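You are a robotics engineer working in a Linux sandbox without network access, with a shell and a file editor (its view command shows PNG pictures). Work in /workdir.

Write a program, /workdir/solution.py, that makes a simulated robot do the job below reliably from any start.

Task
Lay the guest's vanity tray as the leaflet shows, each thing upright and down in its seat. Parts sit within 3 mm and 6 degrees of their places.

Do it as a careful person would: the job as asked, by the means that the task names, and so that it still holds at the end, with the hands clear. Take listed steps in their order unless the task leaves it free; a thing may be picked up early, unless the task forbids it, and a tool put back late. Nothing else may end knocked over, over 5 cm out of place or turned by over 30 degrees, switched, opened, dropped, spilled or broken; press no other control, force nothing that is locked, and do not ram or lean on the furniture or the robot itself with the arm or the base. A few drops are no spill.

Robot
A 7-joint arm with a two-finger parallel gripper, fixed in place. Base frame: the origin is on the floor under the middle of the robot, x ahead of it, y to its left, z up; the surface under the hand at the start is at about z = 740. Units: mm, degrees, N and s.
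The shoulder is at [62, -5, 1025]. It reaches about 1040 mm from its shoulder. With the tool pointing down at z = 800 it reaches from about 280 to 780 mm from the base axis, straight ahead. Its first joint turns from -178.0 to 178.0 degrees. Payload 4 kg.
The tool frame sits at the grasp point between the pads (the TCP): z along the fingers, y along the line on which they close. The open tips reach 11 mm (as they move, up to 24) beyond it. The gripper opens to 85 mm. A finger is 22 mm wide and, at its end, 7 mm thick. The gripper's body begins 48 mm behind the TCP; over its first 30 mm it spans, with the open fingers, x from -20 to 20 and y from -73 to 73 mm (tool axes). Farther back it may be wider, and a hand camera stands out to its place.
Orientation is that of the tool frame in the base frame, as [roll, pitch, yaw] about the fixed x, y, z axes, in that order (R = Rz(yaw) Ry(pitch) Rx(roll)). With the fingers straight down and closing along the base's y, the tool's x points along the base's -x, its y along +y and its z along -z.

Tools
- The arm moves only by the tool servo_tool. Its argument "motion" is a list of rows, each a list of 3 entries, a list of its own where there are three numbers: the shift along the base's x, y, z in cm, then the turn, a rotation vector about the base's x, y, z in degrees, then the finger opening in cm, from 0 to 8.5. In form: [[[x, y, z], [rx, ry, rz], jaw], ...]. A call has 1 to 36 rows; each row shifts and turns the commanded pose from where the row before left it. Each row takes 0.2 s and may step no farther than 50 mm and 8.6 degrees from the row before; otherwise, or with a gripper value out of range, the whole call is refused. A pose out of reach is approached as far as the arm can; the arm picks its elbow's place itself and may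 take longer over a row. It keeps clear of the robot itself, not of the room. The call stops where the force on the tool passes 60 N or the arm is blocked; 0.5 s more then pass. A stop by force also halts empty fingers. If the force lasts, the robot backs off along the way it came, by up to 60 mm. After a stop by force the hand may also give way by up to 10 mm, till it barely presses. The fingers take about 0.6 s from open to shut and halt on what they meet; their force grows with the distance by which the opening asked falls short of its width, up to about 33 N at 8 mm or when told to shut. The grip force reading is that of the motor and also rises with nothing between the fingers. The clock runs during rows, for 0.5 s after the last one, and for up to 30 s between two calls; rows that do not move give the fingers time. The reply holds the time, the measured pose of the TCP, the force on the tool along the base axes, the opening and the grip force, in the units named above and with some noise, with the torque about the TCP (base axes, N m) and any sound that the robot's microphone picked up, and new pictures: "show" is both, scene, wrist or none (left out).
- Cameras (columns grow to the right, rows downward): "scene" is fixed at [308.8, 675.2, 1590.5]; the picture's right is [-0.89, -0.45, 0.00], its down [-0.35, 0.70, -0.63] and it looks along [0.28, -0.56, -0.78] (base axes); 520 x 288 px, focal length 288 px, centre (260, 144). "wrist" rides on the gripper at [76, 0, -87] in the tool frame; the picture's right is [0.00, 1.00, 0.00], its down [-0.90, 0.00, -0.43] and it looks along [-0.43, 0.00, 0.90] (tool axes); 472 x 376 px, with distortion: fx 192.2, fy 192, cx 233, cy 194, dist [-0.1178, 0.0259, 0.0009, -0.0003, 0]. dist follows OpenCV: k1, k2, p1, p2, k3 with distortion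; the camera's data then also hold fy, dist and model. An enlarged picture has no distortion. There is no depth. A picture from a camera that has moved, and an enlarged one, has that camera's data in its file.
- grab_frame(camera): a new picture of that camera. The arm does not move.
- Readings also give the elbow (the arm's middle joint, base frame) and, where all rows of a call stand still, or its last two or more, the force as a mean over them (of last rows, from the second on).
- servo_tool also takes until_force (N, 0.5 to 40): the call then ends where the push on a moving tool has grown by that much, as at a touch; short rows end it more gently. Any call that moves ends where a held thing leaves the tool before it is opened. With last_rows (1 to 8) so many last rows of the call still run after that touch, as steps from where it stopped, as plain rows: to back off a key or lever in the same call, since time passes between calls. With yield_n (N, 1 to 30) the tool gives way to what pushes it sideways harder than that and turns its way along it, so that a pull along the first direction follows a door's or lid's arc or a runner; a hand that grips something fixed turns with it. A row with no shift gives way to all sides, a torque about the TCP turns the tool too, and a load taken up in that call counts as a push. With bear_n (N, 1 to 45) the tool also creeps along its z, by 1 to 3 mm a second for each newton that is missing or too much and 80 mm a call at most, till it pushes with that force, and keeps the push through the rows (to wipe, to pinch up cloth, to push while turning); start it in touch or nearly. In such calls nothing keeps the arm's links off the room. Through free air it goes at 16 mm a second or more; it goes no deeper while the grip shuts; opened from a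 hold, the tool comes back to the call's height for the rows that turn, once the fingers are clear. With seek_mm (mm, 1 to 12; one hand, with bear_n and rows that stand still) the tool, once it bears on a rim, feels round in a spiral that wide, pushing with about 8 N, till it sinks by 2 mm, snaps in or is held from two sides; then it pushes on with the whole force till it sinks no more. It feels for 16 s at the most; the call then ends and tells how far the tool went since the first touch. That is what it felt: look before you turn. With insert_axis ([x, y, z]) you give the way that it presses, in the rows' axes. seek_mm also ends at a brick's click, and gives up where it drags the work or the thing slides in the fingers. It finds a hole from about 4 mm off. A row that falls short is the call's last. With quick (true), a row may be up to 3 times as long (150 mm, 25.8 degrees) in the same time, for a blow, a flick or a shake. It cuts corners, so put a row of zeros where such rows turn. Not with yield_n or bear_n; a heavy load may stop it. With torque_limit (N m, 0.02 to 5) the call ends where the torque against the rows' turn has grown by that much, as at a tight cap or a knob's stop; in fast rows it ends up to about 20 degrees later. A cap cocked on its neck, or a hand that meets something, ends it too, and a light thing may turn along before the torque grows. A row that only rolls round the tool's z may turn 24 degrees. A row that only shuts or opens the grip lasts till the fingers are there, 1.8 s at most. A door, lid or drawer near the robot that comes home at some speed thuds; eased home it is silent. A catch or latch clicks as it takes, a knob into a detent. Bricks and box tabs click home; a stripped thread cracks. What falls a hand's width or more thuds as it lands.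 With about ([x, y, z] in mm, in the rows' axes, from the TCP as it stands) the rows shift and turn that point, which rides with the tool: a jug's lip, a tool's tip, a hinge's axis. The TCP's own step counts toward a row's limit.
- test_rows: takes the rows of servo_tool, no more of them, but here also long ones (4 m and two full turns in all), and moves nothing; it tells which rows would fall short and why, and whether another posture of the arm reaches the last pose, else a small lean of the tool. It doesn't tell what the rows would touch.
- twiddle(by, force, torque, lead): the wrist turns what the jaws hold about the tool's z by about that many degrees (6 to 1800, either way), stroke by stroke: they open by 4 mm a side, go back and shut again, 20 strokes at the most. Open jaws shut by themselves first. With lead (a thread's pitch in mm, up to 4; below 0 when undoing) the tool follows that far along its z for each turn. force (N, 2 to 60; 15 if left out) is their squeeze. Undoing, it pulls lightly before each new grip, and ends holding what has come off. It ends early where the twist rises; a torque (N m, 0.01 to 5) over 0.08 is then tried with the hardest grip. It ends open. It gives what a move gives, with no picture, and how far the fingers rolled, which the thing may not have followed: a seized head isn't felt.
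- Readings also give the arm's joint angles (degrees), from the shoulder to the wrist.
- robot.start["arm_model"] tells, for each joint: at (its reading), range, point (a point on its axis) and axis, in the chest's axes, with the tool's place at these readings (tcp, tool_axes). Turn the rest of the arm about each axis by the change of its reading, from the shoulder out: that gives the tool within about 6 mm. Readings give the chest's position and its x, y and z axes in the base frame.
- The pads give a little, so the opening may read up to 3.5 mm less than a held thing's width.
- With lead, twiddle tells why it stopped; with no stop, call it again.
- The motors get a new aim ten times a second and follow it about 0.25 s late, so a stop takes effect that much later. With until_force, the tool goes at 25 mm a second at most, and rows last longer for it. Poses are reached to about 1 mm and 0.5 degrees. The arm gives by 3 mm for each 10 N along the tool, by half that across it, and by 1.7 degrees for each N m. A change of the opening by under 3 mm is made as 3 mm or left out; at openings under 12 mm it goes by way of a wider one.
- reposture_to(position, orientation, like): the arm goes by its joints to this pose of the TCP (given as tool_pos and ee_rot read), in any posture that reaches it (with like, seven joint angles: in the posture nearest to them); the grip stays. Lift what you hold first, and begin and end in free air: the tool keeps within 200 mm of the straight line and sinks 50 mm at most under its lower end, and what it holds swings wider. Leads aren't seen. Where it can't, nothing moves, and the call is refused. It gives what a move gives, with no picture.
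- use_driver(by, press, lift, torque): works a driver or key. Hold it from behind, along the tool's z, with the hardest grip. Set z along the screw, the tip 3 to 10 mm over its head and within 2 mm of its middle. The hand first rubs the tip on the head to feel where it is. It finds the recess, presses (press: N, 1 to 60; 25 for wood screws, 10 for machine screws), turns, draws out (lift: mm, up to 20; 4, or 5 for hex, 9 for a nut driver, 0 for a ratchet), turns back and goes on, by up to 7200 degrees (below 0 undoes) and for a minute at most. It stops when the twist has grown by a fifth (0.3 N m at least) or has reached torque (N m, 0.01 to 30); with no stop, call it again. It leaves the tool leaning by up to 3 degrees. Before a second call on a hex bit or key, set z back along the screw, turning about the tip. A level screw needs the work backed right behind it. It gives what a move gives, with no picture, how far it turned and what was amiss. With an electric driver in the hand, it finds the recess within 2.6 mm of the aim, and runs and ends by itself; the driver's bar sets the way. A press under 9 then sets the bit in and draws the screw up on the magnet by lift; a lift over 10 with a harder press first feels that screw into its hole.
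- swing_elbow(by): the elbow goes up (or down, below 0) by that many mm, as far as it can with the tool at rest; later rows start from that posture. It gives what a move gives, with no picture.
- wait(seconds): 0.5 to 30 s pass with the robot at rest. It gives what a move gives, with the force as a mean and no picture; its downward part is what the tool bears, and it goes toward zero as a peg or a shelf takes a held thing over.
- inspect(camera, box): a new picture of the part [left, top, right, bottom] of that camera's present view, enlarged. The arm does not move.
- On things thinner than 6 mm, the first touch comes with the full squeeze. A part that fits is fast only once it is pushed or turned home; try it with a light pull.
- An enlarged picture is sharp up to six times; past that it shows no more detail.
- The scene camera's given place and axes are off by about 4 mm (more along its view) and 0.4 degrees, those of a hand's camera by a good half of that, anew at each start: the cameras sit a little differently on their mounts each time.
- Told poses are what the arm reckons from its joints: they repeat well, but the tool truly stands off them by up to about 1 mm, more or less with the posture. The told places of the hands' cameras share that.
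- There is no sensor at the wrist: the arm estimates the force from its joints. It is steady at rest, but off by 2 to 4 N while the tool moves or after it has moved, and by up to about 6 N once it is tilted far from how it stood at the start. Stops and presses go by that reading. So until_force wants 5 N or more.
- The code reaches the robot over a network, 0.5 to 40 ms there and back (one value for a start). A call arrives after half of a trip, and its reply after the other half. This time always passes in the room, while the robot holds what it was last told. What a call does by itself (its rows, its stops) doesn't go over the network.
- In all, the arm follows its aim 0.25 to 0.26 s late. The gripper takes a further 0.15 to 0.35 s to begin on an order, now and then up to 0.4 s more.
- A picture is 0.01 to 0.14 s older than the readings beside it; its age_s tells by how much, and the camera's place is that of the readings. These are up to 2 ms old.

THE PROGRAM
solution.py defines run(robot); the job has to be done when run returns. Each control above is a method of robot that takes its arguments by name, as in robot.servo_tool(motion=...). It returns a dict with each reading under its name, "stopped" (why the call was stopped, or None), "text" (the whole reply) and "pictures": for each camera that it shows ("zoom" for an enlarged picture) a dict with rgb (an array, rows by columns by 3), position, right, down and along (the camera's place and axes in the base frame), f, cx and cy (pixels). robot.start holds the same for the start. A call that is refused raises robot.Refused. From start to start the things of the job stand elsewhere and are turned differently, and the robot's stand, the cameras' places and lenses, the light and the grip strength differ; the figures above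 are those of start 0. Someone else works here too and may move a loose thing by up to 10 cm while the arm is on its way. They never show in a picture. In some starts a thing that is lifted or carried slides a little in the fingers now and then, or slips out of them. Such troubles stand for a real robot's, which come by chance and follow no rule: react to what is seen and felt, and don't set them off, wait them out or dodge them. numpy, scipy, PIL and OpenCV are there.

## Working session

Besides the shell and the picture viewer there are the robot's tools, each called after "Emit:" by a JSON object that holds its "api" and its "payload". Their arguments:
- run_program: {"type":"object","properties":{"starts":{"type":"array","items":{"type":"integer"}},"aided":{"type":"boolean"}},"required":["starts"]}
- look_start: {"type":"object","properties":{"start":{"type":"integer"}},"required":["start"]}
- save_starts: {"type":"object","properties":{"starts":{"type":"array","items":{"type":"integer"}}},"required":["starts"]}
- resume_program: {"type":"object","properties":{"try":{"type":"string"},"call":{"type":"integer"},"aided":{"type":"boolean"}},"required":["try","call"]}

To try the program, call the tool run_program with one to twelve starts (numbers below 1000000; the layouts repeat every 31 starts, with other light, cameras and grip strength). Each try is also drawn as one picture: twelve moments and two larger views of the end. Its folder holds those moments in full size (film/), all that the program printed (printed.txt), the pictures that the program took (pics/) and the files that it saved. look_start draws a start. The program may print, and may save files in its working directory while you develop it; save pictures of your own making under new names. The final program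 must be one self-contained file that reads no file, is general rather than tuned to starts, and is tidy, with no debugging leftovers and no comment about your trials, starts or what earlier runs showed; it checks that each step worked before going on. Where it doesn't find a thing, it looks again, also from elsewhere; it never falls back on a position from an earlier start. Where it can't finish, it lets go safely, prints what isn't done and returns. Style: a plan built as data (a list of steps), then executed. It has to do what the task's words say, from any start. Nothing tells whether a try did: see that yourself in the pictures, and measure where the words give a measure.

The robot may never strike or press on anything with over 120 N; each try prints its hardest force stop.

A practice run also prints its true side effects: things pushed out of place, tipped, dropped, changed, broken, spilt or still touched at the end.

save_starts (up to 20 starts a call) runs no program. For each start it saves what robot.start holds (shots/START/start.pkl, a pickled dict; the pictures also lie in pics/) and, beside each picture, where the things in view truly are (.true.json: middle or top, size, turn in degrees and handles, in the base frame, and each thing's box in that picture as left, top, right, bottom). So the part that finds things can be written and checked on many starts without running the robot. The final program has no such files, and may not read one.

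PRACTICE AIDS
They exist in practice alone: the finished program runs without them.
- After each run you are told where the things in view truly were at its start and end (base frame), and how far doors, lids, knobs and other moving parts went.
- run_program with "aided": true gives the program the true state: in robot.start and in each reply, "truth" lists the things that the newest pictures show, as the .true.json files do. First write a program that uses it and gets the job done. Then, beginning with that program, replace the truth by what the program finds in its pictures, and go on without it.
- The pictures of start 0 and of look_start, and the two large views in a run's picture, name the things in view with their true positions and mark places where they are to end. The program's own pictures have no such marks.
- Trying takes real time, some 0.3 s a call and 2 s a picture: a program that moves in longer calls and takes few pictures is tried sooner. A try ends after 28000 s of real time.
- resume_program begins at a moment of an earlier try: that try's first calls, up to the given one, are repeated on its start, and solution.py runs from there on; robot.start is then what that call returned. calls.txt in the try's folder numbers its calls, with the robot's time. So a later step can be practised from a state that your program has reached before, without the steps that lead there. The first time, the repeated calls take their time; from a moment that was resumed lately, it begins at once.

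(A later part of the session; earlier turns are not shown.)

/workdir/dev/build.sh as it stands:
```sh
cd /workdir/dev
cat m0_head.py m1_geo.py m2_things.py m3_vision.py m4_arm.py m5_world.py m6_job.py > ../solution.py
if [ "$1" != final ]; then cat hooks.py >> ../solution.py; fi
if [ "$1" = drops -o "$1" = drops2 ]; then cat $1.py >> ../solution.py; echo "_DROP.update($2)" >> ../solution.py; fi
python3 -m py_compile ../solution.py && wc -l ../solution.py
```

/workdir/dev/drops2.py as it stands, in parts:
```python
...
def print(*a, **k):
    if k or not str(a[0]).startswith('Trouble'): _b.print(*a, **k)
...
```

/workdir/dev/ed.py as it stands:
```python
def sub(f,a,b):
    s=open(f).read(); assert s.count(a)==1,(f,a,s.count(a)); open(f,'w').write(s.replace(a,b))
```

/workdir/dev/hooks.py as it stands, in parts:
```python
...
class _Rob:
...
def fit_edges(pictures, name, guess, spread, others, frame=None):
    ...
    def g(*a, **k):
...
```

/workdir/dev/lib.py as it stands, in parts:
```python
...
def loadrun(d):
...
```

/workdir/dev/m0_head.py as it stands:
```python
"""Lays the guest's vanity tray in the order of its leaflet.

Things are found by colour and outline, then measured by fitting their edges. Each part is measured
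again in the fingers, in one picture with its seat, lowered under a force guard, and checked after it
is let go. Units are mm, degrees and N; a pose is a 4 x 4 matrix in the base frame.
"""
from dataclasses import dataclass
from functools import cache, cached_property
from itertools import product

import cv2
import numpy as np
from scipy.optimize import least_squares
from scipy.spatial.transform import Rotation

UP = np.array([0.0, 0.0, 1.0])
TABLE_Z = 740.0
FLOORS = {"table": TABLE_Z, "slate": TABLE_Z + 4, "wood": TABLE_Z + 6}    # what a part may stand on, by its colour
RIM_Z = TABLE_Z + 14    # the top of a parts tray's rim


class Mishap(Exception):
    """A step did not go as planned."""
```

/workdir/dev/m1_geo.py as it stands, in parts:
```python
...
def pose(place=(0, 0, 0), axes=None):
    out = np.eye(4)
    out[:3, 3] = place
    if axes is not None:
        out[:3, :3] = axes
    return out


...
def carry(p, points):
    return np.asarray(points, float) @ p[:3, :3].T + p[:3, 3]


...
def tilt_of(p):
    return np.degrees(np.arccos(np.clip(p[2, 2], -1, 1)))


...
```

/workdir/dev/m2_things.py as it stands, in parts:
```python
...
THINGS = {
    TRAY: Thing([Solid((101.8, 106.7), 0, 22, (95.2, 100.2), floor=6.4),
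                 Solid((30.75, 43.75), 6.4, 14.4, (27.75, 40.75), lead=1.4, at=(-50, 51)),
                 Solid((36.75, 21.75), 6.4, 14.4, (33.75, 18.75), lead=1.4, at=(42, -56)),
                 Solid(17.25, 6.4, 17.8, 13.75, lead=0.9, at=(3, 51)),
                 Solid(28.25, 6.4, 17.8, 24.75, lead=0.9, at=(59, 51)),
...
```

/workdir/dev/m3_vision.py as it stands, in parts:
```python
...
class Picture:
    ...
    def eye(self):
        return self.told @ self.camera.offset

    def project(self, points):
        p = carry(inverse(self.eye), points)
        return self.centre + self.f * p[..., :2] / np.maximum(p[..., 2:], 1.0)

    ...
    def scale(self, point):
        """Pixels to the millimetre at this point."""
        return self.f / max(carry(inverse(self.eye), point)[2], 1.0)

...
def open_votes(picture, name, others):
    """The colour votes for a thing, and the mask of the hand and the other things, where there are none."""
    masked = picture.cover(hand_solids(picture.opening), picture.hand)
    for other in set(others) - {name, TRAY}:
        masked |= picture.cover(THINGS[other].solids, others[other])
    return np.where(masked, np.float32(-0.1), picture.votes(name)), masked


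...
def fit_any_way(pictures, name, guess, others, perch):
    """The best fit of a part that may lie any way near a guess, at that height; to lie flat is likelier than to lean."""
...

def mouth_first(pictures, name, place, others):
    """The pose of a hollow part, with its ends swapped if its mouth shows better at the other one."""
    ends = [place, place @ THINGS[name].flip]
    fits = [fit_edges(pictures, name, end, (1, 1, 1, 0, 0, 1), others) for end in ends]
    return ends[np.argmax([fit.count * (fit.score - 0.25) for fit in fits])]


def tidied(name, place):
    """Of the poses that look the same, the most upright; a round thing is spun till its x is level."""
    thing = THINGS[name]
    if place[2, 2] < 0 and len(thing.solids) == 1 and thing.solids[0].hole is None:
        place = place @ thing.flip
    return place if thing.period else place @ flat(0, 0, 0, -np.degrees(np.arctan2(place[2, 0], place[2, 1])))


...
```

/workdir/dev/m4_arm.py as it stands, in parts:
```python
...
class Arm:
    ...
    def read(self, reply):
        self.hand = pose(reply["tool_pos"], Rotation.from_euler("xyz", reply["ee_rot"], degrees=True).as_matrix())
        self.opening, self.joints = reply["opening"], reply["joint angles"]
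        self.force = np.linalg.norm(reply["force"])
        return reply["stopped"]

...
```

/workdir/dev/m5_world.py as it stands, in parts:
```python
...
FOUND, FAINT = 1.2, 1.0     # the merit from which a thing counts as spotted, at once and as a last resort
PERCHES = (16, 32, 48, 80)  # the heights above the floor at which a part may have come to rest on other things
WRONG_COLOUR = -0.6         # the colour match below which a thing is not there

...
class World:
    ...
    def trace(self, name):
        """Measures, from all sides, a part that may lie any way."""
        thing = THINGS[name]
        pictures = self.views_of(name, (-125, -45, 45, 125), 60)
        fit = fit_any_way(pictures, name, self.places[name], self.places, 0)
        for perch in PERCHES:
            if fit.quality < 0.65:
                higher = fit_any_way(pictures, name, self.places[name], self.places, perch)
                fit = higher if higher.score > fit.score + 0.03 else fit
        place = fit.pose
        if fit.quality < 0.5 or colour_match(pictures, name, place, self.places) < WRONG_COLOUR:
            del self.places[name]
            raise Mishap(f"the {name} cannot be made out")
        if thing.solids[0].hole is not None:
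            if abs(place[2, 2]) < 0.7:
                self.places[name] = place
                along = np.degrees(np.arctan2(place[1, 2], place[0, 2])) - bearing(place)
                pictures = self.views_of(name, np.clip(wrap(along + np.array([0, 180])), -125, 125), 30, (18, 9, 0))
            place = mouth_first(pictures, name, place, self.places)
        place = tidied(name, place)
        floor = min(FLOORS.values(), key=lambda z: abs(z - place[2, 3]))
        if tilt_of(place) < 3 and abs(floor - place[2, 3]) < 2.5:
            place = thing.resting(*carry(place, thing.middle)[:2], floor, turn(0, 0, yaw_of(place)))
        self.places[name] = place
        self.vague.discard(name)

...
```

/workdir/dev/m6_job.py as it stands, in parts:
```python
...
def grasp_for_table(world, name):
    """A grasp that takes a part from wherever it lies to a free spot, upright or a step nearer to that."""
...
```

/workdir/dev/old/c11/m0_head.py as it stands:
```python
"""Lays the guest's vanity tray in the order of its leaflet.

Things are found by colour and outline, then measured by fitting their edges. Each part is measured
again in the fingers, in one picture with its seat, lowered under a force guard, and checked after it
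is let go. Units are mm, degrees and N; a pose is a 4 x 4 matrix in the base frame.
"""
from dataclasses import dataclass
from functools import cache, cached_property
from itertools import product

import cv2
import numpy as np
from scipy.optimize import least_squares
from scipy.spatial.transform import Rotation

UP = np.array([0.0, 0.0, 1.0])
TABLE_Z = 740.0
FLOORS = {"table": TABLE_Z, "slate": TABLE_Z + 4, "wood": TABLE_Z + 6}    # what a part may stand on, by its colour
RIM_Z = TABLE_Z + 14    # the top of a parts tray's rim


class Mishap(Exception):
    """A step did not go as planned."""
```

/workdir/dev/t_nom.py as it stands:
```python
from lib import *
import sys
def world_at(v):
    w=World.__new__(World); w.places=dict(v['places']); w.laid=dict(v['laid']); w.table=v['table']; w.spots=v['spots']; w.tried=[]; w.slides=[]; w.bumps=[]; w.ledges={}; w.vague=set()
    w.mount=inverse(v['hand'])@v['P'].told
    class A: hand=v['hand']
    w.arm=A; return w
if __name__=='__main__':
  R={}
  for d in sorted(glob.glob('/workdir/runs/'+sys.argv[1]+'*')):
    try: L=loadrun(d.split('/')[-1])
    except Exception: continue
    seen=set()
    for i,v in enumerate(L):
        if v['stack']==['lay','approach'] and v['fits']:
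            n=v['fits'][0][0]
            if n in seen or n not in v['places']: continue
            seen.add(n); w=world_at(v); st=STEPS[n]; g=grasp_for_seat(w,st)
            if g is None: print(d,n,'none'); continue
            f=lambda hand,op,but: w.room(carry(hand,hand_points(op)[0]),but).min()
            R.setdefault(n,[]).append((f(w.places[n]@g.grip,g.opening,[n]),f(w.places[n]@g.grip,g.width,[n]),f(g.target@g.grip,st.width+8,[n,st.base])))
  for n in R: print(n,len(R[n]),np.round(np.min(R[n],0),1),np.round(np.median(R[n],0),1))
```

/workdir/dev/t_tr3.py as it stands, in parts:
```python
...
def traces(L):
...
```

Emit:
{"api": "run_program", "payload": {"starts": [163,166,169,172], "aided": true}}

```text
start 163: the program ran to its end; ended at 987 s after 511 calls; force stops 0; side effects: none; picture: runs/063_start163/film.png
truly, at the start (base frame, mm): vanity tray middle [561.0, 165.0, 751.0], turned -97.0 degrees; divider strip middle [472.0, 384.0, 762.0], turned 161.0 degrees; soap rest middle [444.0, 489.0, 756.0], turned -109.0 degrees; guest soap middle [557.0, 450.0, 760.0], turned -109.0 degrees; lotion miniature middle [528.0, -84.0, 785.0], turned -70.0 degrees; cotton jar middle [639.0, -144.0, 780.0], turned -70.0 degrees; jar stopper middle [555.0, -174.0, 759.0], turned -70.0 degrees; pumice stone middle [470.0, -144.0, 758.0], turned -70.0 degrees; rinsing cup middle [608.0, -56.0, 786.0], turned -70.0 degrees; jar parts tray middle [553.0, -125.0, 746.0], turned -70.0 degrees
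truly, at the end (base frame, mm): vanity tray middle [574.0, 154.0, 751.0], turned -100.0 degrees; divider strip middle [567.0, 155.0, 764.0], turned -100.0 degrees; soap rest middle [634.0, 195.0, 758.0], turned -100.0 degrees; guest soap middle [634.0, 195.0, 766.0], turned -101.0 degrees; lotion miniature middle [626.0, -335.0, 781.0], turned -157.0 degrees; cotton jar middle [639.0, -144.0, 780.0], turned -70.0 degrees; jar stopper middle [555.0, -174.0, 759.0], turned -70.0 degrees; pumice stone middle [467.0, -146.0, 758.0], turned -65.0 degrees; rinsing cup middle [608.0, -56.0, 786.0], turned -70.0 degrees; soap parts tray middle [489.0, 436.0, 748.0], turned -109.0 degrees; vanity tray leaflet middle [915.0, 268.0, 873.0], turned -107.0 degrees; jar parts tray middle [553.0, -125.0, 746.0], turned -70.0 degrees
enough

start 166: the program ran to its end; ended at 758 s after 399 calls; force stops 0; side effects: none; picture: runs/063_start166/film.png
truly, at the start (base frame, mm): vanity tray middle [662.0, 14.0, 751.0], turned -94.0 degrees; divider strip middle [679.0, 263.0, 762.0], turned -154.0 degrees; soap rest middle [586.0, 318.0, 756.0], turned -64.0 degrees; guest soap middle [693.0, 371.0, 760.0], turned -64.0 degrees; lotion miniature middle [626.0, -179.0, 785.0], turned -88.0 degrees; cotton jar middle [715.0, -269.0, 780.0], turned -88.0 degrees; jar stopper middle [625.0, -273.0, 759.0], turned -88.0 degrees; pumice stone middle [553.0, -219.0, 758.0], turned -88.0 degrees; rinsing cup middle [711.0, -175.0, 786.0], turned -88.0 degrees; jar parts tray middle [638.0, -225.0, 746.0], turned -88.0 degrees
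truly, at the end (base frame, mm): vanity tray middle [663.0, 14.0, 751.0], turned -94.0 degrees; divider strip middle [656.0, 15.0, 764.0], turned -94.0 degrees; soap rest middle [717.0, 60.0, 758.0], turned -94.0 degrees; guest soap middle [718.0, 61.0, 766.0], turned -94.0 degrees; lotion miniature middle [626.0, -179.0, 785.0], turned -88.0 degrees; cotton jar middle [715.0, -269.0, 780.0], turned -88.0 degrees; jar stopper middle [625.0, -273.0, 759.0], turned -88.0 degrees; pumice stone middle [553.0, -219.0, 758.0], turned -88.0 degrees; rinsing cup middle [711.0, -175.0, 786.0], turned -88.0 degrees; soap parts tray middle [655.0, 313.0, 748.0], turned -64.0 degrees; vanity tray leaflet middle [988.0, 42.0, 873.0], turned -97.0 degrees; jar parts tray middle [638.0, -225.0, 746.0], turned -88.0 degrees
enough

start 169: the program ran to its end; ended at 824 s after 315 calls; force stops 0; side effects: none; picture: runs/063_start169/film.png
truly, at the start (base frame, mm): vanity tray middle [587.0, 120.0, 751.0], turned -94.0 degrees; divider strip middle [551.0, 305.0, 762.0], turned 179.0 degrees; soap rest middle [493.0, 395.0, 756.0], turned -91.0 degrees; guest soap middle [613.0, 394.0, 760.0], turned -91.0 degrees; lotion miniature middle [610.0, -104.0, 785.0], turned -80.0 degrees; cotton jar middle [709.0, -183.0, 780.0], turned -80.0 degrees; jar stopper middle [621.0, -198.0, 759.0], turned -80.0 degrees; pumice stone middle [542.0, -153.0, 758.0], turned -80.0 degrees; rinsing cup middle [694.0, -90.0, 786.0], turned -80.0 degrees; soap parts tray middle [552.0, 360.0, 748.0], turned -91.0 degrees
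truly, at the end (base frame, mm): vanity tray middle [587.0, 120.0, 751.0], turned -94.0 degrees; divider strip middle [580.0, 121.0, 764.0], turned -94.0 degrees; soap rest middle [575.0, 254.0, 764.0], turned -91.0 degrees; guest soap middle [613.0, 394.0, 760.0], turned -91.0 degrees; lotion miniature middle [610.0, -104.0, 785.0], turned -80.0 degrees; cotton jar middle [709.0, -183.0, 780.0], turned -80.0 degrees; jar stopper middle [621.0, -198.0, 759.0], turned -80.0 degrees; pumice stone middle [542.0, -153.0, 758.0], turned -80.0 degrees; rinsing cup middle [694.0, -90.0, 786.0], turned -80.0 degrees; jar parts tray middle [627.0, -149.0, 746.0], turned -80.0 degrees; soap parts tray middle [552.0, 360.0, 748.0], turned -91.0 degrees
Not laid: soap rest, guest soap, lotion miniature, cotton jar, jar stopper, pumice stone, rinsing cup.

start 172: the program ran to its end; ended at 1041 s after 518 calls; force stops 0; side effects: none; picture: runs/063_start172/film.png
truly, at the start (base frame, mm): vanity tray middle [635.0, 120.0, 751.0], turned -90.0 degrees; divider strip middle [581.0, 294.0, 762.0], turned 178.0 degrees; soap rest middle [523.0, 386.0, 756.0], turned -92.0 degrees; guest soap middle [643.0, 383.0, 760.0], turned -92.0 degrees; lotion miniature middle [638.0, -104.0, 785.0], turned -70.0 degrees; cotton jar middle [749.0, -165.0, 780.0], turned -70.0 degrees; jar stopper middle [665.0, -195.0, 759.0], turned -70.0 degrees; pumice stone middle [580.0, -164.0, 758.0], turned -70.0 degrees; rinsing cup middle [718.0, -76.0, 786.0], turned -70.0 degrees; soap parts tray middle [582.0, 349.0, 748.0], turned -92.0 degrees
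truly, at the end (base frame, mm): vanity tray middle [636.0, 120.0, 751.0], turned -90.0 degrees; divider strip middle [630.0, 119.0, 764.0], turned -90.0 degrees; soap rest middle [687.0, 169.0, 758.0], turned 90.0 degrees; guest soap middle [688.0, 168.0, 766.0], turned -90.0 degrees; lotion miniature middle [638.0, -104.0, 785.0], turned -70.0 degrees; cotton jar middle [749.0, -165.0, 780.0], turned -70.0 degrees; jar stopper middle [665.0, -195.0, 759.0], turned -70.0 degrees; pumice stone middle [580.0, -164.0, 758.0], turned -70.0 degrees; rinsing cup middle [718.0, -76.0, 786.0], turned -70.0 degrees; soap parts tray middle [582.0, 350.0, 748.0], turned -92.0 degrees; jar parts tray middle [663.0, -145.0, 746.0], turned -70.0 degrees; vanity tray leaflet middle [993.0, 51.0, 873.0], turned -105.0 degrees
enough
```

```bash
cd /workdir/dev; python3 cyc.py 063
```

```text
063_start163 enough
    rest #29 z782 t24 a [part slipped out] a
    rest #59 z752 t0 [did not close] a [part slipped out] a [part slipped out] OK
    soap #116 z766 t16 
    soap #128 z766 t16 a !miniature
    soap #146 z760 t180 A:miniaturex2 a OK
063_start166 enough
    rest #15 z767 t90 a
    rest #35 z766 t23 a
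    rest #53 z773 t4 a OK
    soap #78 z761 t90 a
    soap #96 z775 t171 a
    soap #114 z761 t90 a OK
063_start169 Not laid: soap rest, guest soap, lotion 
    rest #15 z764 t30 
    rest #27 z764 t30 [cannot made out]x11
063_start172 enough
    rest #15 z767 t5 a
    rest #33 z785 t19 a
    rest #55 z768 t16 a OK
    soap #80 z769 t5 
    soap #92 z769 t5 a
    soap #110 z785 t44 [cannot made out]x5 ax2 OK
```

```bash
cd /workdir/dev; cat show.py; grep -n "NOTE DROP\|spot soap\|MISHAP\| pic \|MOVED" ../runs/063_start169/dbg.txt | sed -n '34,66p' | cut -c1-130 | paste -sd' ' | sed 's/  */ /g' | cut -c1-1800
```

```text
from lib import *
import sys
# show.py k cols run:idx,idx ...   (r: raw)
k=float(sys.argv[1]); ims=[]
for a in sys.argv[3:]:
  run_,idx=a.split(':'); L=loadrun(run_)
  for i in idx.split(','):
    raw=i.endswith('r'); v=L[int(i.rstrip('r'))]; best={}
    for f in v['fits']:
        if f[0] not in best or f[2]>best[f[0]][2]+.04: best[f[0]]=f
    oth=dict(v['places']); oth.update({n:f[1] for n,f in best.items()})
    im=draw(v['P'],[] if raw else [(n,f[1]) for n,f in best.items()],oth,k=k)
    cv2.putText(im,run_[4:]+':'+i,(5,22),0,.7,(255,255,255),2); ims.append(im)
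grid(ims,int(sys.argv[2]),'a.png')
178: #60 pic 22 180: #62 pic 23 182: #64 pic 24 207: #66 pic 25 211: #68 pic 26 220: MOVED soap rest [576.0, 265.0, 813.0] yaw -92.0 tilt 0 [801.0, 825.0] was [524.0, 345.0, 813.0] 222: MOVED soap rest [575.0, 254.0, 764.0] yaw -91.0 tilt 30 [740.0, 788.0] was [576.0, 265.0, 813.0] 224: NOTE DROP soap rest share 0.44 still 225:MISHAP lay . 231: #78 pic 27 233: #80 pic 28 235: #82 pic 29 245: #84 pic 30 247: #86 pic 31 249: #88 pic 32 264: spot soap rest 1.59 [573.8, 255.5, 743.1] yaw 88.8 tilt 0.0 265: spot soap rest 1.26 [578.9, 251.2, 744.7] yaw 85.0 tilt 0.0 269: #90 pic 33 271: #92 pic 34 273: #94 pic 35 275: #96 pic 36 362:MISHAP trace the soap rest cannot be made out 366: #98 pic 37 368: #100 pic 38 370: #102 pic 39 380: #104 pic 40 382: #106 pic 41 384: #108 pic 42 399: spot soap rest 1.59 [573.0, 255.6, 743.3] yaw 88.8 tilt 0.0 400: spot soap rest 1.24 [580.1, 250.4, 744.0] yaw 86.9 tilt 0.0 404: #110 pic 43 406: #112 pic 44 408: #114 pic 45
```

```bash
cd /workdir/dev; python3 show.py 0.6 4 063_start169:33,34,35,36; sed -n '276,361p' ../runs/063_start169/dbg.txt | grep "10, 10, 10\|6, 6, 3" | cut -c22-140 | sort -t= -k2 -r | head -12; cat t_tr3.py
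```

```text
5, 5, 6, 10, 10, 10) q=0.46/0.31 [574.2, 250.5, 737.3] yaw 89.1 tilt 2.4 by [-3.5, -0.7, -0.9]
3, 3, 3, 6, 6, 3) q=0.46/0.31 [574.1, 250.5, 737.3] yaw 89.1 tilt 2.4 by [-0.1, -0.0, -0.0]
5, 5, 6, 10, 10, 10) q=0.45/0.31 [574.1, 250.5, 737.3] yaw 89.0 tilt 2.4 by [0.3, -0.7, -0.9]
3, 3, 3, 6, 6, 3) q=0.43/0.28 [575.0, 258.0, 743.2] yaw 89.4 tilt 6.4 by [0.1, 0.0, -0.1]
3, 3, 3, 6, 6, 3) q=0.43/0.28 [575.0, 258.0, 743.2] yaw 89.4 tilt 6.4 by [0.1, 0.0, -0.1]
3, 3, 3, 6, 6, 3) q=0.43/0.28 [575.0, 258.0, 743.2] yaw 89.4 tilt 6.4 by [0.1, 0.0, -0.1]
3, 3, 3, 6, 6, 3) q=0.43/0.28 [575.0, 258.0, 743.2] yaw 89.4 tilt 6.4 by [0.1, 0.0, -0.1]
5, 5, 6, 10, 10, 10) q=0.42/0.27 [574.9, 258.0, 743.3] yaw 89.5 tilt 6.1 by [1.1, 2.5, 0.2]
5, 5, 6, 10, 10, 10) q=0.42/0.27 [574.9, 258.0, 743.3] yaw 89.5 tilt 6.1 by [1.1, 2.5, 0.2]
5, 5, 6, 10, 10, 10) q=0.42/0.27 [574.9, 258.0, 743.3] yaw 89.5 tilt 6.1 by [1.1, 2.5, 0.2]
5, 5, 6, 10, 10, 10) q=0.42/0.27 [574.9, 258.0, 743.3] yaw 89.5 tilt 6.1 by [1.1, 2.5, 0.2]
5, 5, 6, 10, 10, 10) q=0.42/0.27 [574.9, 258.0, 743.3] yaw 89.5 tilt 6.1 by [1.1, 2.5, 0.2]
# offline: redo every trace of the given runs, compare with the truth
from t_nom import *
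import os
def traces(L):
    i=0
    while i<len(L):
        if L[i].get('stack',[''])[-1:]==['trace']:
            j=i
            while j<len(L)-1 and L[j+1]['stack'][-1:]==['trace'] and [f[4] for f in L[j+1]['fits']][:30]==[f[4] for f in L[i]['fits']][:30] and j-i<3: j+=1
            if L[i]['fits'] and len(L[i]['fits'])>5: yield i,L[i:j+1],L[i]['fits'][0][0]
            i=j
        i+=1
if __name__=='__main__':
  for pat in sys.argv[1:]:
   for d in sorted(glob.glob('/workdir/runs/'+pat+'*/log.pkl')):
    L=loadrun(d.split('/')[-2]); seen=set()
    for i,V,n in traces(L):
        T=next((v['T'][n] for v in V if n in v['T']),None)
        if T is None or (n,tuple(np.array(T['centre'])//3)) in seen or n not in V[0]['places']: continue
        seen.add((n,tuple(np.array(T['centre'])//3))); P=[v['P'] for v in V]; pl=V[0]['places']; t=time.process_time()
        first=fit=fit_any_way(P,n,pl[n],pl,0)
        for perch in PERCHES:
            if fit.quality<.65:
                h=fit_any_way(P,n,pl[n],pl,perch); fit=h if h.score>fit.score+.03 else fit
        e=lambda f: np.linalg.norm(carry(f.pose,THINGS[n].middle)-T['centre'])
        if first.quality<.65 or e(fit)>3.5: print(d[14:-8],i,n[:9],'z%d t%d'%(T['centre'][2],T['tilt']),'guess %.0f'%e(Fit(pl[n])),'| %.1f q%.2f | %.1f q%.2f'%(e(first),first.quality,e(fit),fit.quality),'%.0fs'%(time.process_time()-t),'BAD' if e(fit)>3.5 or fit.quality<.5 else '',flush=True)
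```

View /workdir/v/a.png

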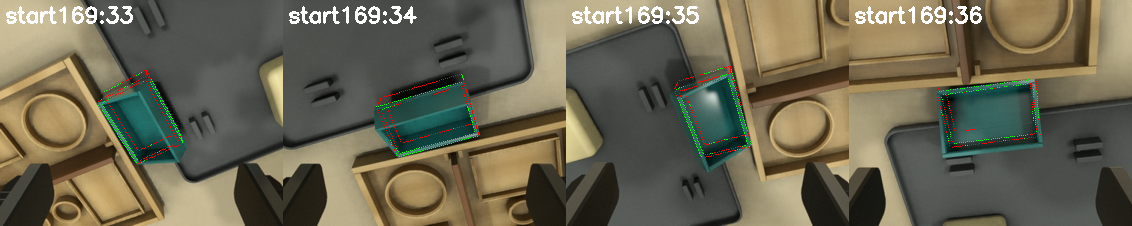

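```bash
cd /workdir/dev; cat > t_tum.py <<'E'
from t_tr3 import *
def tumbled(pictures, name, middle, others):
    """Poses near a point, at any height and in any attitude, that cover the thing's colour in all the pictures."""
    thing, random, count = THINGS[name], np.random.default_rng(0), 300
    votes = [cv2.blur(open_votes(picture, name, others)[0], (5, 5)) for picture in pictures]
    body = random.permutation(np.vstack([thing.hull, thing.core]))[:120] - thing.middle

    def cover(middles, turns):
        points = middles[:, None] + body @ turns.transpose(0, 2, 1)
        return sum(cv2.remap(vote, picture.project(points).astype(np.float32), None, cv2.INTER_LINEAR).mean(1)
                   for picture, vote in zip(pictures, votes)) - np.maximum(TABLE_Z - points[..., 2].min(1), 0) / 10

    middles, turns = np.tile(middle, (count, 1)), Rotation.random(count, random_state=0).as_matrix()
    scores = cover(middles, turns)
    for stride in np.geomspace(20, 1.5, 120):
        nudged = middles + stride * random.normal(size=(count, 3))
        turned = Rotation.from_rotvec(stride * random.normal(size=(count, 3)) / thing.radius).as_matrix() @ turns
        tried = cover(nudged, turned)
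        better = tried > scores
        middles[better], turns[better], scores[better] = nudged[better], turned[better], tried[better]
    return [pose(middles[i] - turns[i] @ thing.middle, turns[i]) for i in np.argsort(-scores)[:60:3]]
def fit_tumbled(P,n,guess,others):
    G=tumbled(P,n,carry(guess,THINGS[n].middle),others)
    f=max((fit_edges(P,n,g,(3,3,5,9,9,9),others) for g in G),key=lambda f:f.score)
    return fit_edges(P,n,f.pose,(3,3,3,6,6,3),others)
if __name__=='__main__':
  for pat in sys.argv[1:]:
   for d in sorted(glob.glob('/workdir/runs/'+pat+'*/log.pkl')):
    L=loadrun(d.split('/')[-2]); seen=set()
    for i,V,n in traces(L):
        T=next((v['T'][n] for v in V if n in v['T']),None)
        if T is None or (n,tuple(np.array(T['centre'])//3)) in seen or n not in V[0]['places']: continue
        seen.add((n,tuple(np.array(T['centre'])//3))); P=[v['P'] for v in V]; pl=V[0]['places']; t=time.process_time()
        if T['tilt']<3 and T['foot_top_z'][0]<747: continue
        first=fit=fit_any_way(P,n,pl[n],pl,0); t1=time.process_time()
        for perch in PERCHES:
            if fit.quality<.65:
                h=fit_any_way(P,n,pl[n],pl,perch); fit=h if h.score>fit.score+.03 else fit
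        t2=time.process_time(); tu=fit_tumbled(P,n,pl[n],pl)
        e=lambda f: np.linalg.norm(carry(f.pose,THINGS[n].middle)-T['centre'])
        s=lambda f: '%.1f t%.0f q%.2f/%.2f'%(e(f),tilt_of(f.pose),f.quality,f.score)
        print(d[14:17]+d[23:-8],i,n.split()[1][:5],'z%d t%d'%(T['centre'][2],T['tilt']),'|',s(first),'|',s(fit) if fit is not first else '=','|',s(tu),'| %.0f %.0fs'%(t1-t,time.process_time()-t2),'OLDBAD' if e(fit)>3.5 or fit.quality<.5 else '','NEWBAD' if e(tu)>3.5 or tu.quality<.5 else '',flush=True)
E
timeout 560 python3 t_tum.py 063
```

```text
063163 35 rest z782 t24 | 23.3 t0 q0.37/0.24 | 1.4 t24 q0.85/0.53 | 13.1 t110 q0.21/0.14 | 5 5s  NEWBAD
063163 47 rest z782 t25 | 23.0 t0 q0.38/0.24 | 0.9 t24 q0.83/0.55 | 1.7 t131 q0.45/0.33 | 5 5s  NEWBAD
063163 89 rest z768 t21 | 0.7 t21 q0.83/0.59 | = | 0.7 t159 q0.82/0.64 | 5 5s  
063163 134 soap z766 t16 | 1.5 t17 q0.92/0.71 | = | 7.7 t100 q0.56/0.41 | 3 3s  NEWBAD
063163 152 soap z760 t180 | 1.0 t0 q0.96/0.79 | = | 7.5 t91 q0.57/0.45 | 3 3s  NEWBAD
063163 156 minia z758 t87 | 1.8 t88 q0.81/0.63 | = | 2.9 t92 q0.49/0.36 | 5 4s  NEWBAD
063163 162 minia z753 t89 | 0.7 t90 q0.76/0.53 | = | 1.0 t90 q0.52/0.38 | 6 5s  
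063163 174 soap z756 t180 | 0.9 t0 q0.88/0.61 | = | 1.0 t0 q0.88/0.61 | 3 3s  
063166 21 rest z767 t90 | 1.5 t90 q0.77/0.53 | = | 1.5 t90 q0.77/0.53 | 5 6s  
063166 41 rest z766 t23 | 5.5 t7 q0.53/0.37 | 1.0 t23 q0.79/0.57 | 1.6 t154 q0.89/0.69 | 5 6s  
063166 59 rest z773 t4 | 0.7 t4 q0.82/0.56 | = | 4.7 t124 q0.37/0.26 | 5 6s  NEWBAD
063166 84 soap z761 t90 | 1.6 t90 q0.90/0.65 | = | 1.6 t90 q0.90/0.65 | 3 4s  
063166 90 soap z756 t180 | 1.6 t0 q0.89/0.66 | = | 5.9 t95 q0.59/0.43 | 3 4s  NEWBAD
063166 102 soap z775 t171 | 1.0 t9 q0.93/0.70 | = | 1.6 t67 q0.55/0.41 | 3 3s  
063166 108 soap z756 t180 | 1.4 t0 q0.93/0.62 | = | 7.4 t104 q0.59/0.42 | 3 3s  NEWBAD
063166 120 soap z761 t90 | 1.0 t90 q0.84/0.59 | = | 1.1 t89 q0.81/0.61 | 3 4s  
063169 33 rest z764 t30 | 14.4 t0 q0.42/0.30 | = | 1.1 t150 q0.86/0.61 | 5 5s OLDBAD 
063172 21 rest z767 t5 | 0.3 t5 q0.77/0.51 | = | 0.5 t175 q0.90/0.64 | 5 5s  
063172 39 rest z785 t19 | 17.2 t109 q0.41/0.26 | 0.7 t19 q0.77/0.48 | 13.2 t106 q0.39/0.28 | 5 5s  NEWBAD
063172 61 rest z768 t16 | 1.1 t16 q0.72/0.48 | = | 1.1 t16 q0.72/0.48 | 5 6s  
063172 98 soap z769 t5 | 0.6 t5 q0.86/0.69 | = | 7.6 t94 q0.57/0.42 | 3 4s  NEWBAD
063172 116 soap z785 t44 | 23.1 t90 q0.24/0.16 | 7.7 t0 q0.33/0.21 | 1.4 t92 q0.40/0.29 | 3 4s OLDBAD NEWBAD
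```

```bash
cd /workdir/dev; python3 - <<'E'
import re
s=open('t_tum.py').read()
s=s.replace('''        return sum(cv2.remap(vote, picture.project(points).astype(np.float32), None, cv2.INTER_LINEAR).mean(1)
                   for picture, vote in zip(pictures, votes)) - np.maximum(TABLE_Z - points[..., 2].min(1), 0) / 10
''','''        total = -np.maximum(TABLE_Z - points[..., 2].min(1), 0) / 10
        for picture, vote in zip(pictures, votes):
            pixels = picture.project(points).astype(np.float32)
            offsets = (pixels - pixels.mean(1, keepdims=True)) / picture.scale(middle) / thing.radius
            area = np.sqrt(np.linalg.det(offsets.transpose(0, 2, 1) @ offsets / len(body)))
            total += cv2.remap(vote, pixels, None, cv2.INTER_LINEAR).mean(1) + AREA * np.log(area)
        return total
''').replace('def tumbled(','AREA=float(os.environ.get("AREA",0.5))\ndef tumbled(',1)
s=s.replace('''first=fit=fit_any_way(P,n,pl[n],pl,0); t1=time.process_time()
        for perch in PERCHES:
            if fit.quality<.65:
                h=fit_any_way(P,n,pl[n],pl,perch); fit=h if h.score>fit.score+.03 else fit
''','''t1=t
''').replace("'|',s(first),'|',s(fit) if fit is not first else '=',","").replace("'OLDBAD' if e(fit)>3.5 or fit.quality<.5 else '',","")
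open('t_tum2.py','w').write(s)
E
(AREA=0.35 timeout 500 python3 t_tum2.py 063 > /tmp/a.txt &  AREA=0.7 timeout 500 python3 t_tum2.py 063 > /tmp/b.txt; wait); paste /tmp/a.txt <(cut -d'|' -f2- /tmp/b.txt)
```

```text
063163 35 rest z782 t24 | 1.4 t156 q0.87/0.57 | 0 7s 	 1.4 t156 q0.87/0.57 | 0 7s 
063163 47 rest z782 t25 | 0.9 t155 q0.89/0.63 | 0 7s 	 0.9 t155 q0.89/0.63 | 0 6s 
063163 89 rest z768 t21 | 0.7 t159 q0.82/0.64 | 0 7s 	 0.7 t159 q0.82/0.64 | 0 7s 
063163 134 soap z766 t16 | 1.5 t163 q0.92/0.71 | 0 5s 	 1.5 t163 q0.92/0.71 | 0 5s 
063163 152 soap z760 t180 | 1.0 t1 q0.96/0.79 | 0 5s 	 1.0 t179 q0.96/0.79 | 0 5s 
063163 156 minia z758 t87 | 2.9 t92 q0.49/0.36 | 0 5s NEWBAD	 2.9 t92 q0.48/0.36 | 0 3s NEWBAD
063163 162 minia z753 t89 | 1.0 t90 q0.52/0.38 | 0 6s 	 1.0 t90 q0.52/0.38 | 0 5s 
063163 174 soap z756 t180 | 1.0 t180 q0.88/0.61 | 0 5s 	 1.0 t180 q0.88/0.61 | 0 5s 
063166 21 rest z767 t90 | 1.5 t90 q0.77/0.53 | 0 7s 	 15.4 t98 q0.45/0.33 | 0 5s NEWBAD
063166 41 rest z766 t23 | 1.6 t154 q0.89/0.69 | 0 7s 	 1.6 t154 q0.89/0.69 | 0 6s 
063166 59 rest z773 t4 | 0.8 t176 q0.86/0.65 | 0 7s 	 0.8 t176 q0.86/0.65 | 0 6s 
063166 84 soap z761 t90 | 1.6 t90 q0.90/0.65 | 0 5s 	 1.6 t90 q0.90/0.65 | 0 5s 
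063166 90 soap z756 t180 | 1.6 t1 q0.89/0.66 | 0 5s 	 1.6 t1 q0.89/0.66 | 0 5s 
063166 102 soap z775 t171 | 1.2 t112 q0.55/0.41 | 0 5s 	 1.0 t171 q0.93/0.70 | 0 5s 
063166 108 soap z756 t180 | 1.4 t2 q0.90/0.63 | 0 5s 	 1.4 t2 q0.90/0.63 | 0 5s 
063166 120 soap z761 t90 | 1.1 t91 q0.81/0.61 | 0 5s 	 1.1 t91 q0.81/0.61 | 0 5s 
063169 33 rest z764 t30 | 1.1 t150 q0.86/0.61 | 0 7s 	 1.1 t150 q0.86/0.61 | 0 6s 
063172 21 rest z767 t5 | 0.5 t175 q0.90/0.64 | 0 7s 	 0.5 t175 q0.90/0.64 | 0 6s 
063172 39 rest z785 t19 | 0.9 t161 q0.88/0.59 | 0 7s 	 0.9 t161 q0.88/0.59 | 0 6s 
063172 61 rest z768 t16 | 1.1 t164 q0.85/0.57 | 0 7s 	 1.1 t164 q0.85/0.57 | 0 6s 
063172 98 soap z769 t5 | 0.6 t5 q0.86/0.69 | 0 4s 	 0.6 t5 q0.86/0.69 | 0 5s 
063172 116 soap z785 t44 | 0.9 t135 q0.91/0.65 | 0 4s 	 0.9 t45 q0.91/0.65 | 0 4s 
```

```bash
cd /workdir/dev; python3 - <<'E'
s=open('t_tum2.py').read()
s=s.replace("[:60:3]]","[:48:4] ]").replace("G=tumbled(P,n,carry(guess,THINGS[n].middle),others)","G=tumbled(P,n,carry(guess,THINGS[n].middle),others); G+=[g@THINGS[n].flip for g in G]")
a=s.index("        t1=t\n"); 
s=s[:a]+'''        first=fit=fit_any_way(P,n,pl[n],pl,0)
        if first.quality>=.65: continue
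        for perch in PERCHES:
            if fit.quality<.65:
                h=fit_any_way(P,n,pl[n],pl,perch); fit=h if h.score>fit.score+.03 else fit
        tu=fit_tumbled(P,n,pl[n],pl); tu=tu if tu.score>first.score+.03 else first
        e=lambda f: np.linalg.norm(carry(f.pose,THINGS[n].middle)-T['centre'])
        s=lambda f: '%.1f t%.0f q%.2f/%.2f'%(e(f),tilt_of(f.pose),f.quality,f.score)
        print(d[14:17]+d[23:-8],i,n.split()[1][:5],'z%d t%d'%(T['centre'][2],T['tilt']),'|',s(first),'|',s(fit) if fit is not first else '=','|',s(tu) if tu is not first else '=','OLDBAD' if e(fit)>3.5 or fit.quality<.5 else '','NEWBAD' if e(tu)>3.5 or tu.quality<.5 else '',flush=True)
'''
open('t_tum3.py','w').write(s)
E
(python3 t_tum3.py 057 058 063 > /tmp/a.txt 2>&1 &  python3 t_tum3.py 059 060 061 > /tmp/b.txt 2>&1; wait); cat /tmp/a.txt /tmp/b.txt
```

```text
057169 35 minia z803 t0 | 17.8 t0 q0.49/0.31 | 1.6 t0 q0.79/0.51 | =  NEWBAD
057172 66 jar z865 t0 | 153.9 t22 q0.20/0.11 | = | = OLDBAD NEWBAD
058166 53 minia z753 t91 | 2.0 t90 q0.60/0.38 | = | =  
063163 35 rest z782 t24 | 23.3 t0 q0.37/0.24 | 1.4 t24 q0.85/0.53 | 1.4 t156 q0.87/0.57  
063163 47 rest z782 t25 | 23.0 t0 q0.38/0.24 | 0.9 t24 q0.83/0.55 | 0.9 t155 q0.89/0.63  
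063166 41 rest z766 t23 | 5.5 t7 q0.53/0.37 | 1.0 t23 q0.79/0.57 | 1.6 t154 q0.89/0.69  
063169 33 rest z764 t30 | 14.4 t0 q0.42/0.30 | = | 1.1 t150 q0.86/0.61 OLDBAD 
063172 39 rest z785 t19 | 17.2 t109 q0.41/0.26 | 0.7 t19 q0.77/0.48 | 0.9 t161 q0.88/0.59  
063172 116 soap z785 t44 | 23.1 t90 q0.24/0.16 | 7.7 t0 q0.33/0.21 | 0.9 t45 q0.91/0.65 OLDBAD 
059161 92 jar z818 t0 | 54.4 t95 q0.43/0.27 | 0.6 t0 q0.79/0.48 | =  NEWBAD
059161 164 soap z766 t0 | 18.0 t90 q0.39/0.32 | 15.2 t0 q0.49/0.39 | = OLDBAD NEWBAD
059161 174 jar z818 t0 | 66.0 t79 q0.41/0.26 | 0.6 t0 q0.78/0.50 | =  NEWBAD
059170 128 jar z808 t0 | 27.7 t0 q0.23/0.12 | 0.9 t0 q0.85/0.50 | 0.9 t0 q0.85/0.50  
```

```bash
cd /workdir/dev; python3 - <<'E'
s=open('t_tum3.py').read()
s=s.replace("middles, turns = np.tile(middle, (count, 1)), ","middles, turns = middle + random.uniform((-50, -50, 0), (50, 50, 80), (count, 3)), ")
a=s.index("if __name__")
s=s[:a]+'''
for d,i0 in (('057_start169',35),('059_start161',92),('059_start161',174),('059_start170',128),('063_start169',33),('063_start172',116),('063_start163',35)):
    L=loadrun(d)
    for i,V,n in traces(L):
        if i!=i0: continue
        T=next((v['T'][n] for v in V if n in v['T']),None); P=[v['P'] for v in V]; pl=V[0]['places']
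        e=lambda p: np.linalg.norm(carry(p,THINGS[n].middle)-T['centre'])
        G=tumbled(P,n,carry(pl[n],THINGS[n].middle),pl); f=fit_tumbled(P,n,pl[n],pl)
        print(d,i,n,'guess %.0f'%e(pl[n]),[(int(e(g)),int(tilt_of(g))) for g in G[:8]],'%.1f t%.0f q%.2f'%(e(f.pose),tilt_of(f.pose),f.quality))
'''
open('t_tum4.py','w').write(s)
E
python3 t_tum4.py
```

```text
057_start169 35 lotion miniature guess 32 [(243, 100), (242, 104), (240, 91), (238, 93), (359, 102), (329, 100), (338, 108), (340, 77)] 243.4 t100 q0.00
059_start161 92 cotton jar guess 80 [(397, 86), (236, 74), (236, 72), (238, 97), (365, 83), (368, 97), (356, 71), (235, 83)] 397.7 t86 q0.00
059_start161 174 cotton jar guess 56 [(229, 75), (348, 93), (230, 102), (229, 72), (227, 97), (228, 82), (227, 122), (229, 64)] 229.6 t75 q0.00
059_start170 128 cotton jar guess 28 [(365, 83), (345, 94), (236, 75), (235, 71), (234, 81), (308, 78), (235, 90), (236, 122)] 365.8 t84 q0.00
063_start169 33 soap rest guess 9 [(391, 36), (290, 51), (291, 144), (286, 159), (287, 2), (349, 23), (285, 38), (305, 42)] 391.9 t37 q0.00
063_start172 116 guest soap guess 34 [(263, 56), (264, 95), (265, 147), (264, 149), (348, 141), (340, 42), (336, 15), (283, 45)] 263.6 t56 q0.00
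063_start163 35 soap rest guess 28 [(388, 25), (274, 147), (272, 10), (279, 119), (300, 139), (320, 150), (276, 20), (331, 160)] 388.3 t25 q0.00
```

```bash
cd /workdir/dev; python3 - <<'E'
s=open('t_tum4.py').read()
s=s.replace("offsets = (pixels - pixels.mean(1, keepdims=True)) / picture.scale(middle) / thing.radius","offsets = (points - middles[:, None]) @ picture.eye[:3, :2]")
open('t_tum4.py','w').write(s)
E
python3 t_tum4.py
```

```text
057_start169 35 lotion miniature guess 32 [(28, 89), (35, 89), (26, 136), (34, 69), (35, 107), (35, 90), (31, 54), (31, 96)] 31.7 t125 q0.21
059_start161 92 cotton jar guess 80 [(28, 75), (32, 86), (29, 77), (27, 78), (31, 76), (27, 94), (22, 76), (33, 76)] 36.0 t67 q0.23
059_start161 174 cotton jar guess 56 [(17, 54), (19, 71), (19, 66), (24, 96), (25, 70), (12, 59), (12, 122), (22, 110)] 13.4 t119 q0.20
059_start170 128 cotton jar guess 28 [(2, 175), (2, 173), (5, 1), (6, 2), (6, 176), (6, 2), (6, 174), (12, 178)] 0.9 t0 q0.85
063_start169 33 soap rest guess 9 [(4, 159), (2, 167), (1, 18), (2, 173), (5, 11), (5, 14), (2, 6), (5, 8)] 1.1 t150 q0.86
063_start172 116 guest soap guess 34 [(7, 24), (3, 23), (9, 12), (5, 136), (5, 157), (4, 158), (11, 129), (7, 134)] 0.9 t45 q0.91
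063_start163 35 soap rest guess 28 [(1, 21), (3, 147), (5, 14), (0, 156), (5, 144), (4, 158), (4, 156), (5, 164)] 1.4 t156 q0.87
```

```bash
cd /workdir/dev; cat > /tmp/e3.py <<'E'
import sys; sys.path.insert(0,'/workdir/dev')
from ed import sub
sub('m0_head.py','from functools import cache, cached_property','from functools import cache, cached_property, partial')
sub('m3_vision.py','''def mouth_first(''','''def fit_tumbled(pictures, name, guess, others):
    """The best fit of a part in any attitude near a guess, from poses that are nudged till they cover its colour."""
    thing, random, count = THINGS[name], np.random.default_rng(0), 300
    votes = [cv2.blur(open_votes(picture, name, others)[0], (5, 5)) for picture in pictures]
    body = random.permutation(np.vstack([thing.hull, thing.core]))[:120] - thing.middle

    def cover(middles, turns):
        offsets = body @ turns.transpose(0, 2, 1)
        points = middles[:, None] + offsets
        total = np.minimum(points[..., 2].min(1) - TABLE_Z, 0) / 10
        for picture, vote in zip(pictures, votes):
            across = offsets @ picture.eye[:3, :2]
            total += np.log(np.linalg.det(across.transpose(0, 2, 1) @ across)) / 4     # a broad view covers more
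            total += cv2.remap(vote, picture.project(points).astype(np.float32), None, cv2.INTER_LINEAR).mean(1)
        return total

    middles, turns = np.tile(carry(guess, thing.middle), (count, 1)), Rotation.random(count, random_state=0).as_matrix()
    scores = cover(middles, turns)
    for stride in np.geomspace(20, 1.5, 120):
        nudged = middles + stride * random.normal(size=(count, 3))
        turned = Rotation.from_rotvec(stride * random.normal(size=(count, 3)) / thing.radius).as_matrix() @ turns
        tried = cover(nudged, turned)
        better = tried > scores
        middles[better], turns[better], scores[better] = nudged[better], turned[better], tried[better]
    places = [pose(middles[i] - turns[i] @ thing.middle, turns[i]) for i in np.argsort(-scores)[:48:4]]
    fits = [fit_edges(pictures, name, place @ end, (3, 3, 5, 9, 9, 9), others)
            for place, end in product(places, (np.eye(4), thing.flip))]
    return fit_edges(pictures, name, max(fits, key=lambda fit: fit.score).pose, (3, 3, 3, 6, 6, 3), others)


def fit_fallen(pictures, name, guess, others):
    """The best fit of a part that has fallen: on the floor, else on top of other things, else wedged between them."""
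    fit = fit_any_way(pictures, name, guess, others, 0)
    for search in [partial(fit_any_way, perch=perch) for perch in (16, 32, 48, 80)] + [fit_tumbled]:
        if fit.quality < 0.65:
            other = search(pictures, name, guess, others)
            fit = other if other.score > fit.score + 0.03 else fit
    return fit


def mouth_first(''')
sub('m5_world.py','''        fit = fit_any_way(pictures, name, self.places[name], self.places, 0)
        for perch in PERCHES:
            if fit.quality < 0.65:
                higher = fit_any_way(pictures, name, self.places[name], self.places, perch)
                fit = higher if higher.score > fit.score + 0.03 else fit
''','''        fit = fit_fallen(pictures, name, self.places[name], self.places)
''')
sub('m5_world.py','''PERCHES = (16, 32, 48, 80)  # the heights above the floor at which a part may have come to rest on other things
''','')
E
python3 /tmp/e3.py; cat > t_tr4.py <<'E'
from t_tr3 import *
for d,i0 in (('057_start169',35),('059_start170',128),('063_start169',33),('063_start169',43),('063_start172',116),('063_start163',35)):
    L=loadrun(d)
    for i,V,n in traces(L):
        if i!=i0: continue
        T=next((v['T'][n] for v in V if n in v['T']),None); P=[v['P'] for v in V]; pl=V[0]['places']; t=time.process_time()
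        e=lambda p: np.linalg.norm(carry(p,THINGS[n].middle)-T['centre'])
        f=fit_fallen(P,n,pl[n],pl); p=mouth_first(P,n,f.pose,pl) if THINGS[n].solids[0].hole is not None else f.pose
        w=world_at(V[0]); w.places[n]=tidied(n,p); g=grasp_for_table(w,n)
        print(d,i,n,'true tilt',T['tilt'],'%.1f t%.0f q%.2f %.0fs'%(e(p),tilt_of(tidied(n,p)),f.quality,time.process_time()-t),g is not None)
E
python3 t_tr4.py
```

```text
057_start169 35 lotion miniature true tilt 0 1.6 t0 q0.79 13s True
059_start170 128 cotton jar true tilt 0 0.9 t0 q0.85 14s True
063_start169 33 soap rest true tilt 30 1.1 t30 q0.86 33s True
063_start169 43 soap rest true tilt 30 0.7 t30 q0.87 33s True
063_start172 116 guest soap true tilt 44 0.9 t45 q0.91 19s True
063_start163 35 soap rest true tilt 24 1.4 t24 q0.85 16s True
```

```bash
cd /workdir/dev; cp m?_*.py old/c11/; n=$(grep -n "MOVED lotion" ../runs/063_start163/dbg.txt | head -1 | cut -d: -f1); sed -n "$((n-9)),$((n+4))p" ../runs/063_start163/dbg.txt | cut -c1-170; grep -n -B3 "MISHAP" ../runs/063_start163/dbg.txt | grep -v "fit \|DROP\|lay \.\|^--" | cut -c1-170 | sed -n 1,26p; bash build.sh drops2 "dict(parts=['stopper','pumice','rinsing'], times=2, only=None, low=0.15, seed=0)"
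```

```text
      fit guest soap (5, 5, 0, 0, 0, 5) q=0.94/0.71 [401.5, -384.8, 740.0] yaw 41.7 tilt 0.0 by [0.2, -0.4, 0.0]
      fit guest soap (5, 5, 0, 0, 0, 5) q=0.94/0.71 [401.5, -384.8, 740.0] yaw 41.7 tilt 0.0 by [-3.7, 6.4, 0.0]
  #390 t=734 6 until=8 [401.3, -385.1, 777.1] [-179.9, 0.2, -48.5] F [0.8, 2.6, 0.5] op 65.9 J-47,45,2,91,-2,43,2  
take guest soap
  #391 t=735 1 [401.2, -385.0, 777.1] [180.0, -0.3, -48.5] F [0.9, 1.3, 0.4] op 41.9 J-47,45,2,92,-2,42,1  
  #392 t=738 10 [401.7, -384.8, 884.8] [-179.9, 0.0, -48.5] F [1.4, 1.9, -1.4] op 41.9 J-47,36,2,86,-2,57,1  
      TRUTH guest soap [402.0, -384.0, 864.0] yaw -138.0 tilt 0 [848.0, 880.0] was [401.0, -385.0, 756.0]
  #393 t=742 13 [536.8, -47.4, 884.5] [179.8, -0.3, -26.3] F [1.3, 0.9, 0.1] op 47.4 J-8,32,-4,93,3,53,-23  
      MOVED guest soap [502.0, -115.0, 760.0] yaw 28.0 tilt 180 [744.0, 776.0] was [402.0, -384.0, 864.0]
      MOVED lotion miniature [562.0, -45.0, 758.0] yaw -45.0 tilt 87 [738.0, 778.0] was [528.0, -84.0, 785.0]
      TRUTH pumice stone [467.0, -146.0, 758.0] yaw -65.0 tilt 0 [744.0, 772.0] was [470.0, -144.0, 758.0]
  #394 t=744 3 [536.8, -47.3, 884.4] [179.8, -0.3, -26.2] F [1.2, 1.0, 0.1] op 47.4 J-8,32,-4,93,3,53,-23  
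   NOTE DROP guest soap share 0.61 moving
MISHAP lay .
124-  #39 t=74 1 [443.8, 488.2, 776.5] [-179.7, 0.0, -18.2] F [2.3, -0.7, 2.7] op 54.1 J50,57,-1,64,1,57,-71  
125-  #40 t=76 6 [444.1, 488.2, 824.4] [-179.7, 0.0, -18.2] F [1.2, 1.2, -1.0] op 44.2 J50,53,-1,62,1,63,-70 stopped in row 5: 
126-      STOP stopped in row 5: the held thing left the tool; the commanded pose is now the measured one
127:MISHAP lay the part slipped out of the fingers
233-      MOVED soap rest [594.0, 231.0, 782.0] yaw -101.0 tilt 24 [754.0, 810.0] was [600.0, 233.0, 813.0]
234-  #77 t=140 3 [600.4, 233.0, 833.9] [179.9, -0.1, -7.5] F [-0.7, 0.9, 0.3] op 57.9 J20,49,-6,71,5,59,-34  
359-  #106 t=204 4 [600.2, 230.8, 834.4] [178.1, 23.4, -12.1] F [2.8, 1.4, 0.4] op 51.8 J14,68,-12,34,0,98,-33  
360-  #107 t=204 14 [598.2, 232.5, 832.9] [178.1, 23.5, -11.6] F [1.9, 2.2, 0.3] op 44.2 J15,68,-12,34,0,98,-33 stopped in row 1: 
361-      STOP stopped in row 1: the held thing left the tool; the commanded pose is now the measured one
362:MISHAP set_down the part slipped out of the fingers
548-      MOVED soap rest [516.0, 35.0, 752.0] yaw -101.0 tilt 0 [740.0, 764.0] was [417.0, -111.0, 812.0]
549-  #161 t=324 3 [552.3, 101.7, 833.0] [180.0, 0.2, -14.3] F [0.9, 0.4, -0.1] op 59.2 J2,40,-14,91,12,49,-36  
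637-      MOVED vanity tray [571.0, 152.0, 751.0] yaw -101.0 tilt 0 [740.0, 762.0] was [561.0, 165.0, 751.0]
638-      MOVED divider strip [564.0, 152.0, 764.0] yaw -101.0 tilt 0 [746.0, 782.0] was [555.0, 165.0, 764.0]
639-      TRUTH soap rest [518.0, 31.0, 752.0] yaw -101.0 tilt 0 [740.0, 764.0] was [516.0, 35.0, 752.0]
640:MISHAP take the fingers did not close on the soap rest
723-  #219 t=433 11 [436.7, 170.7, 835.5] [179.8, 0.2, 50.4] F [1.1, 1.7, -0.7] op 70.4 J0,36,-35,108,29,44,-1 stopped in row 8: 
724-      STOP stopped in row 8: the held thing left the tool; the commanded pose is now the measured one
725-      TRUTH soap rest [443.0, 142.0, 768.0] yaw -121.0 tilt 21 [740.0, 796.0] was [518.0, 30.0, 817.0]
726:MISHAP set_down the part slipped out of the fingers
814-  #249 t=488 10 [433.5, 24.8, 826.3] [-173.4, 0.1, -32.4] F [0.5, 3.0, 1.2] op 44.5 J-19,29,-24,120,13,29,-45 stopped in row 6: 
815-      STOP stopped in row 6: the held thing left the tool; the commanded pose is now the measured one
816-      TRUTH soap rest [418.0, 62.0, 752.0] yaw -143.0 tilt 0 [740.0, 764.0] was [443.0, 142.0, 809.0]
817:MISHAP set_down the part slipped out of the fingers
977-      MOVED guest soap [572.0, 415.0, 760.0] yaw -100.0 tilt 0 [744.0, 776.0] was [558.0, 451.0, 824.0]
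978-  #305 t=579 3 [582.4, 370.6, 844.9] [-179.9, 0.0, -15.8] F [1.1, 0.7, -1.1] op 47.4 J22,59,-33,54,30,73,-66  
2070 ../solution.py
```

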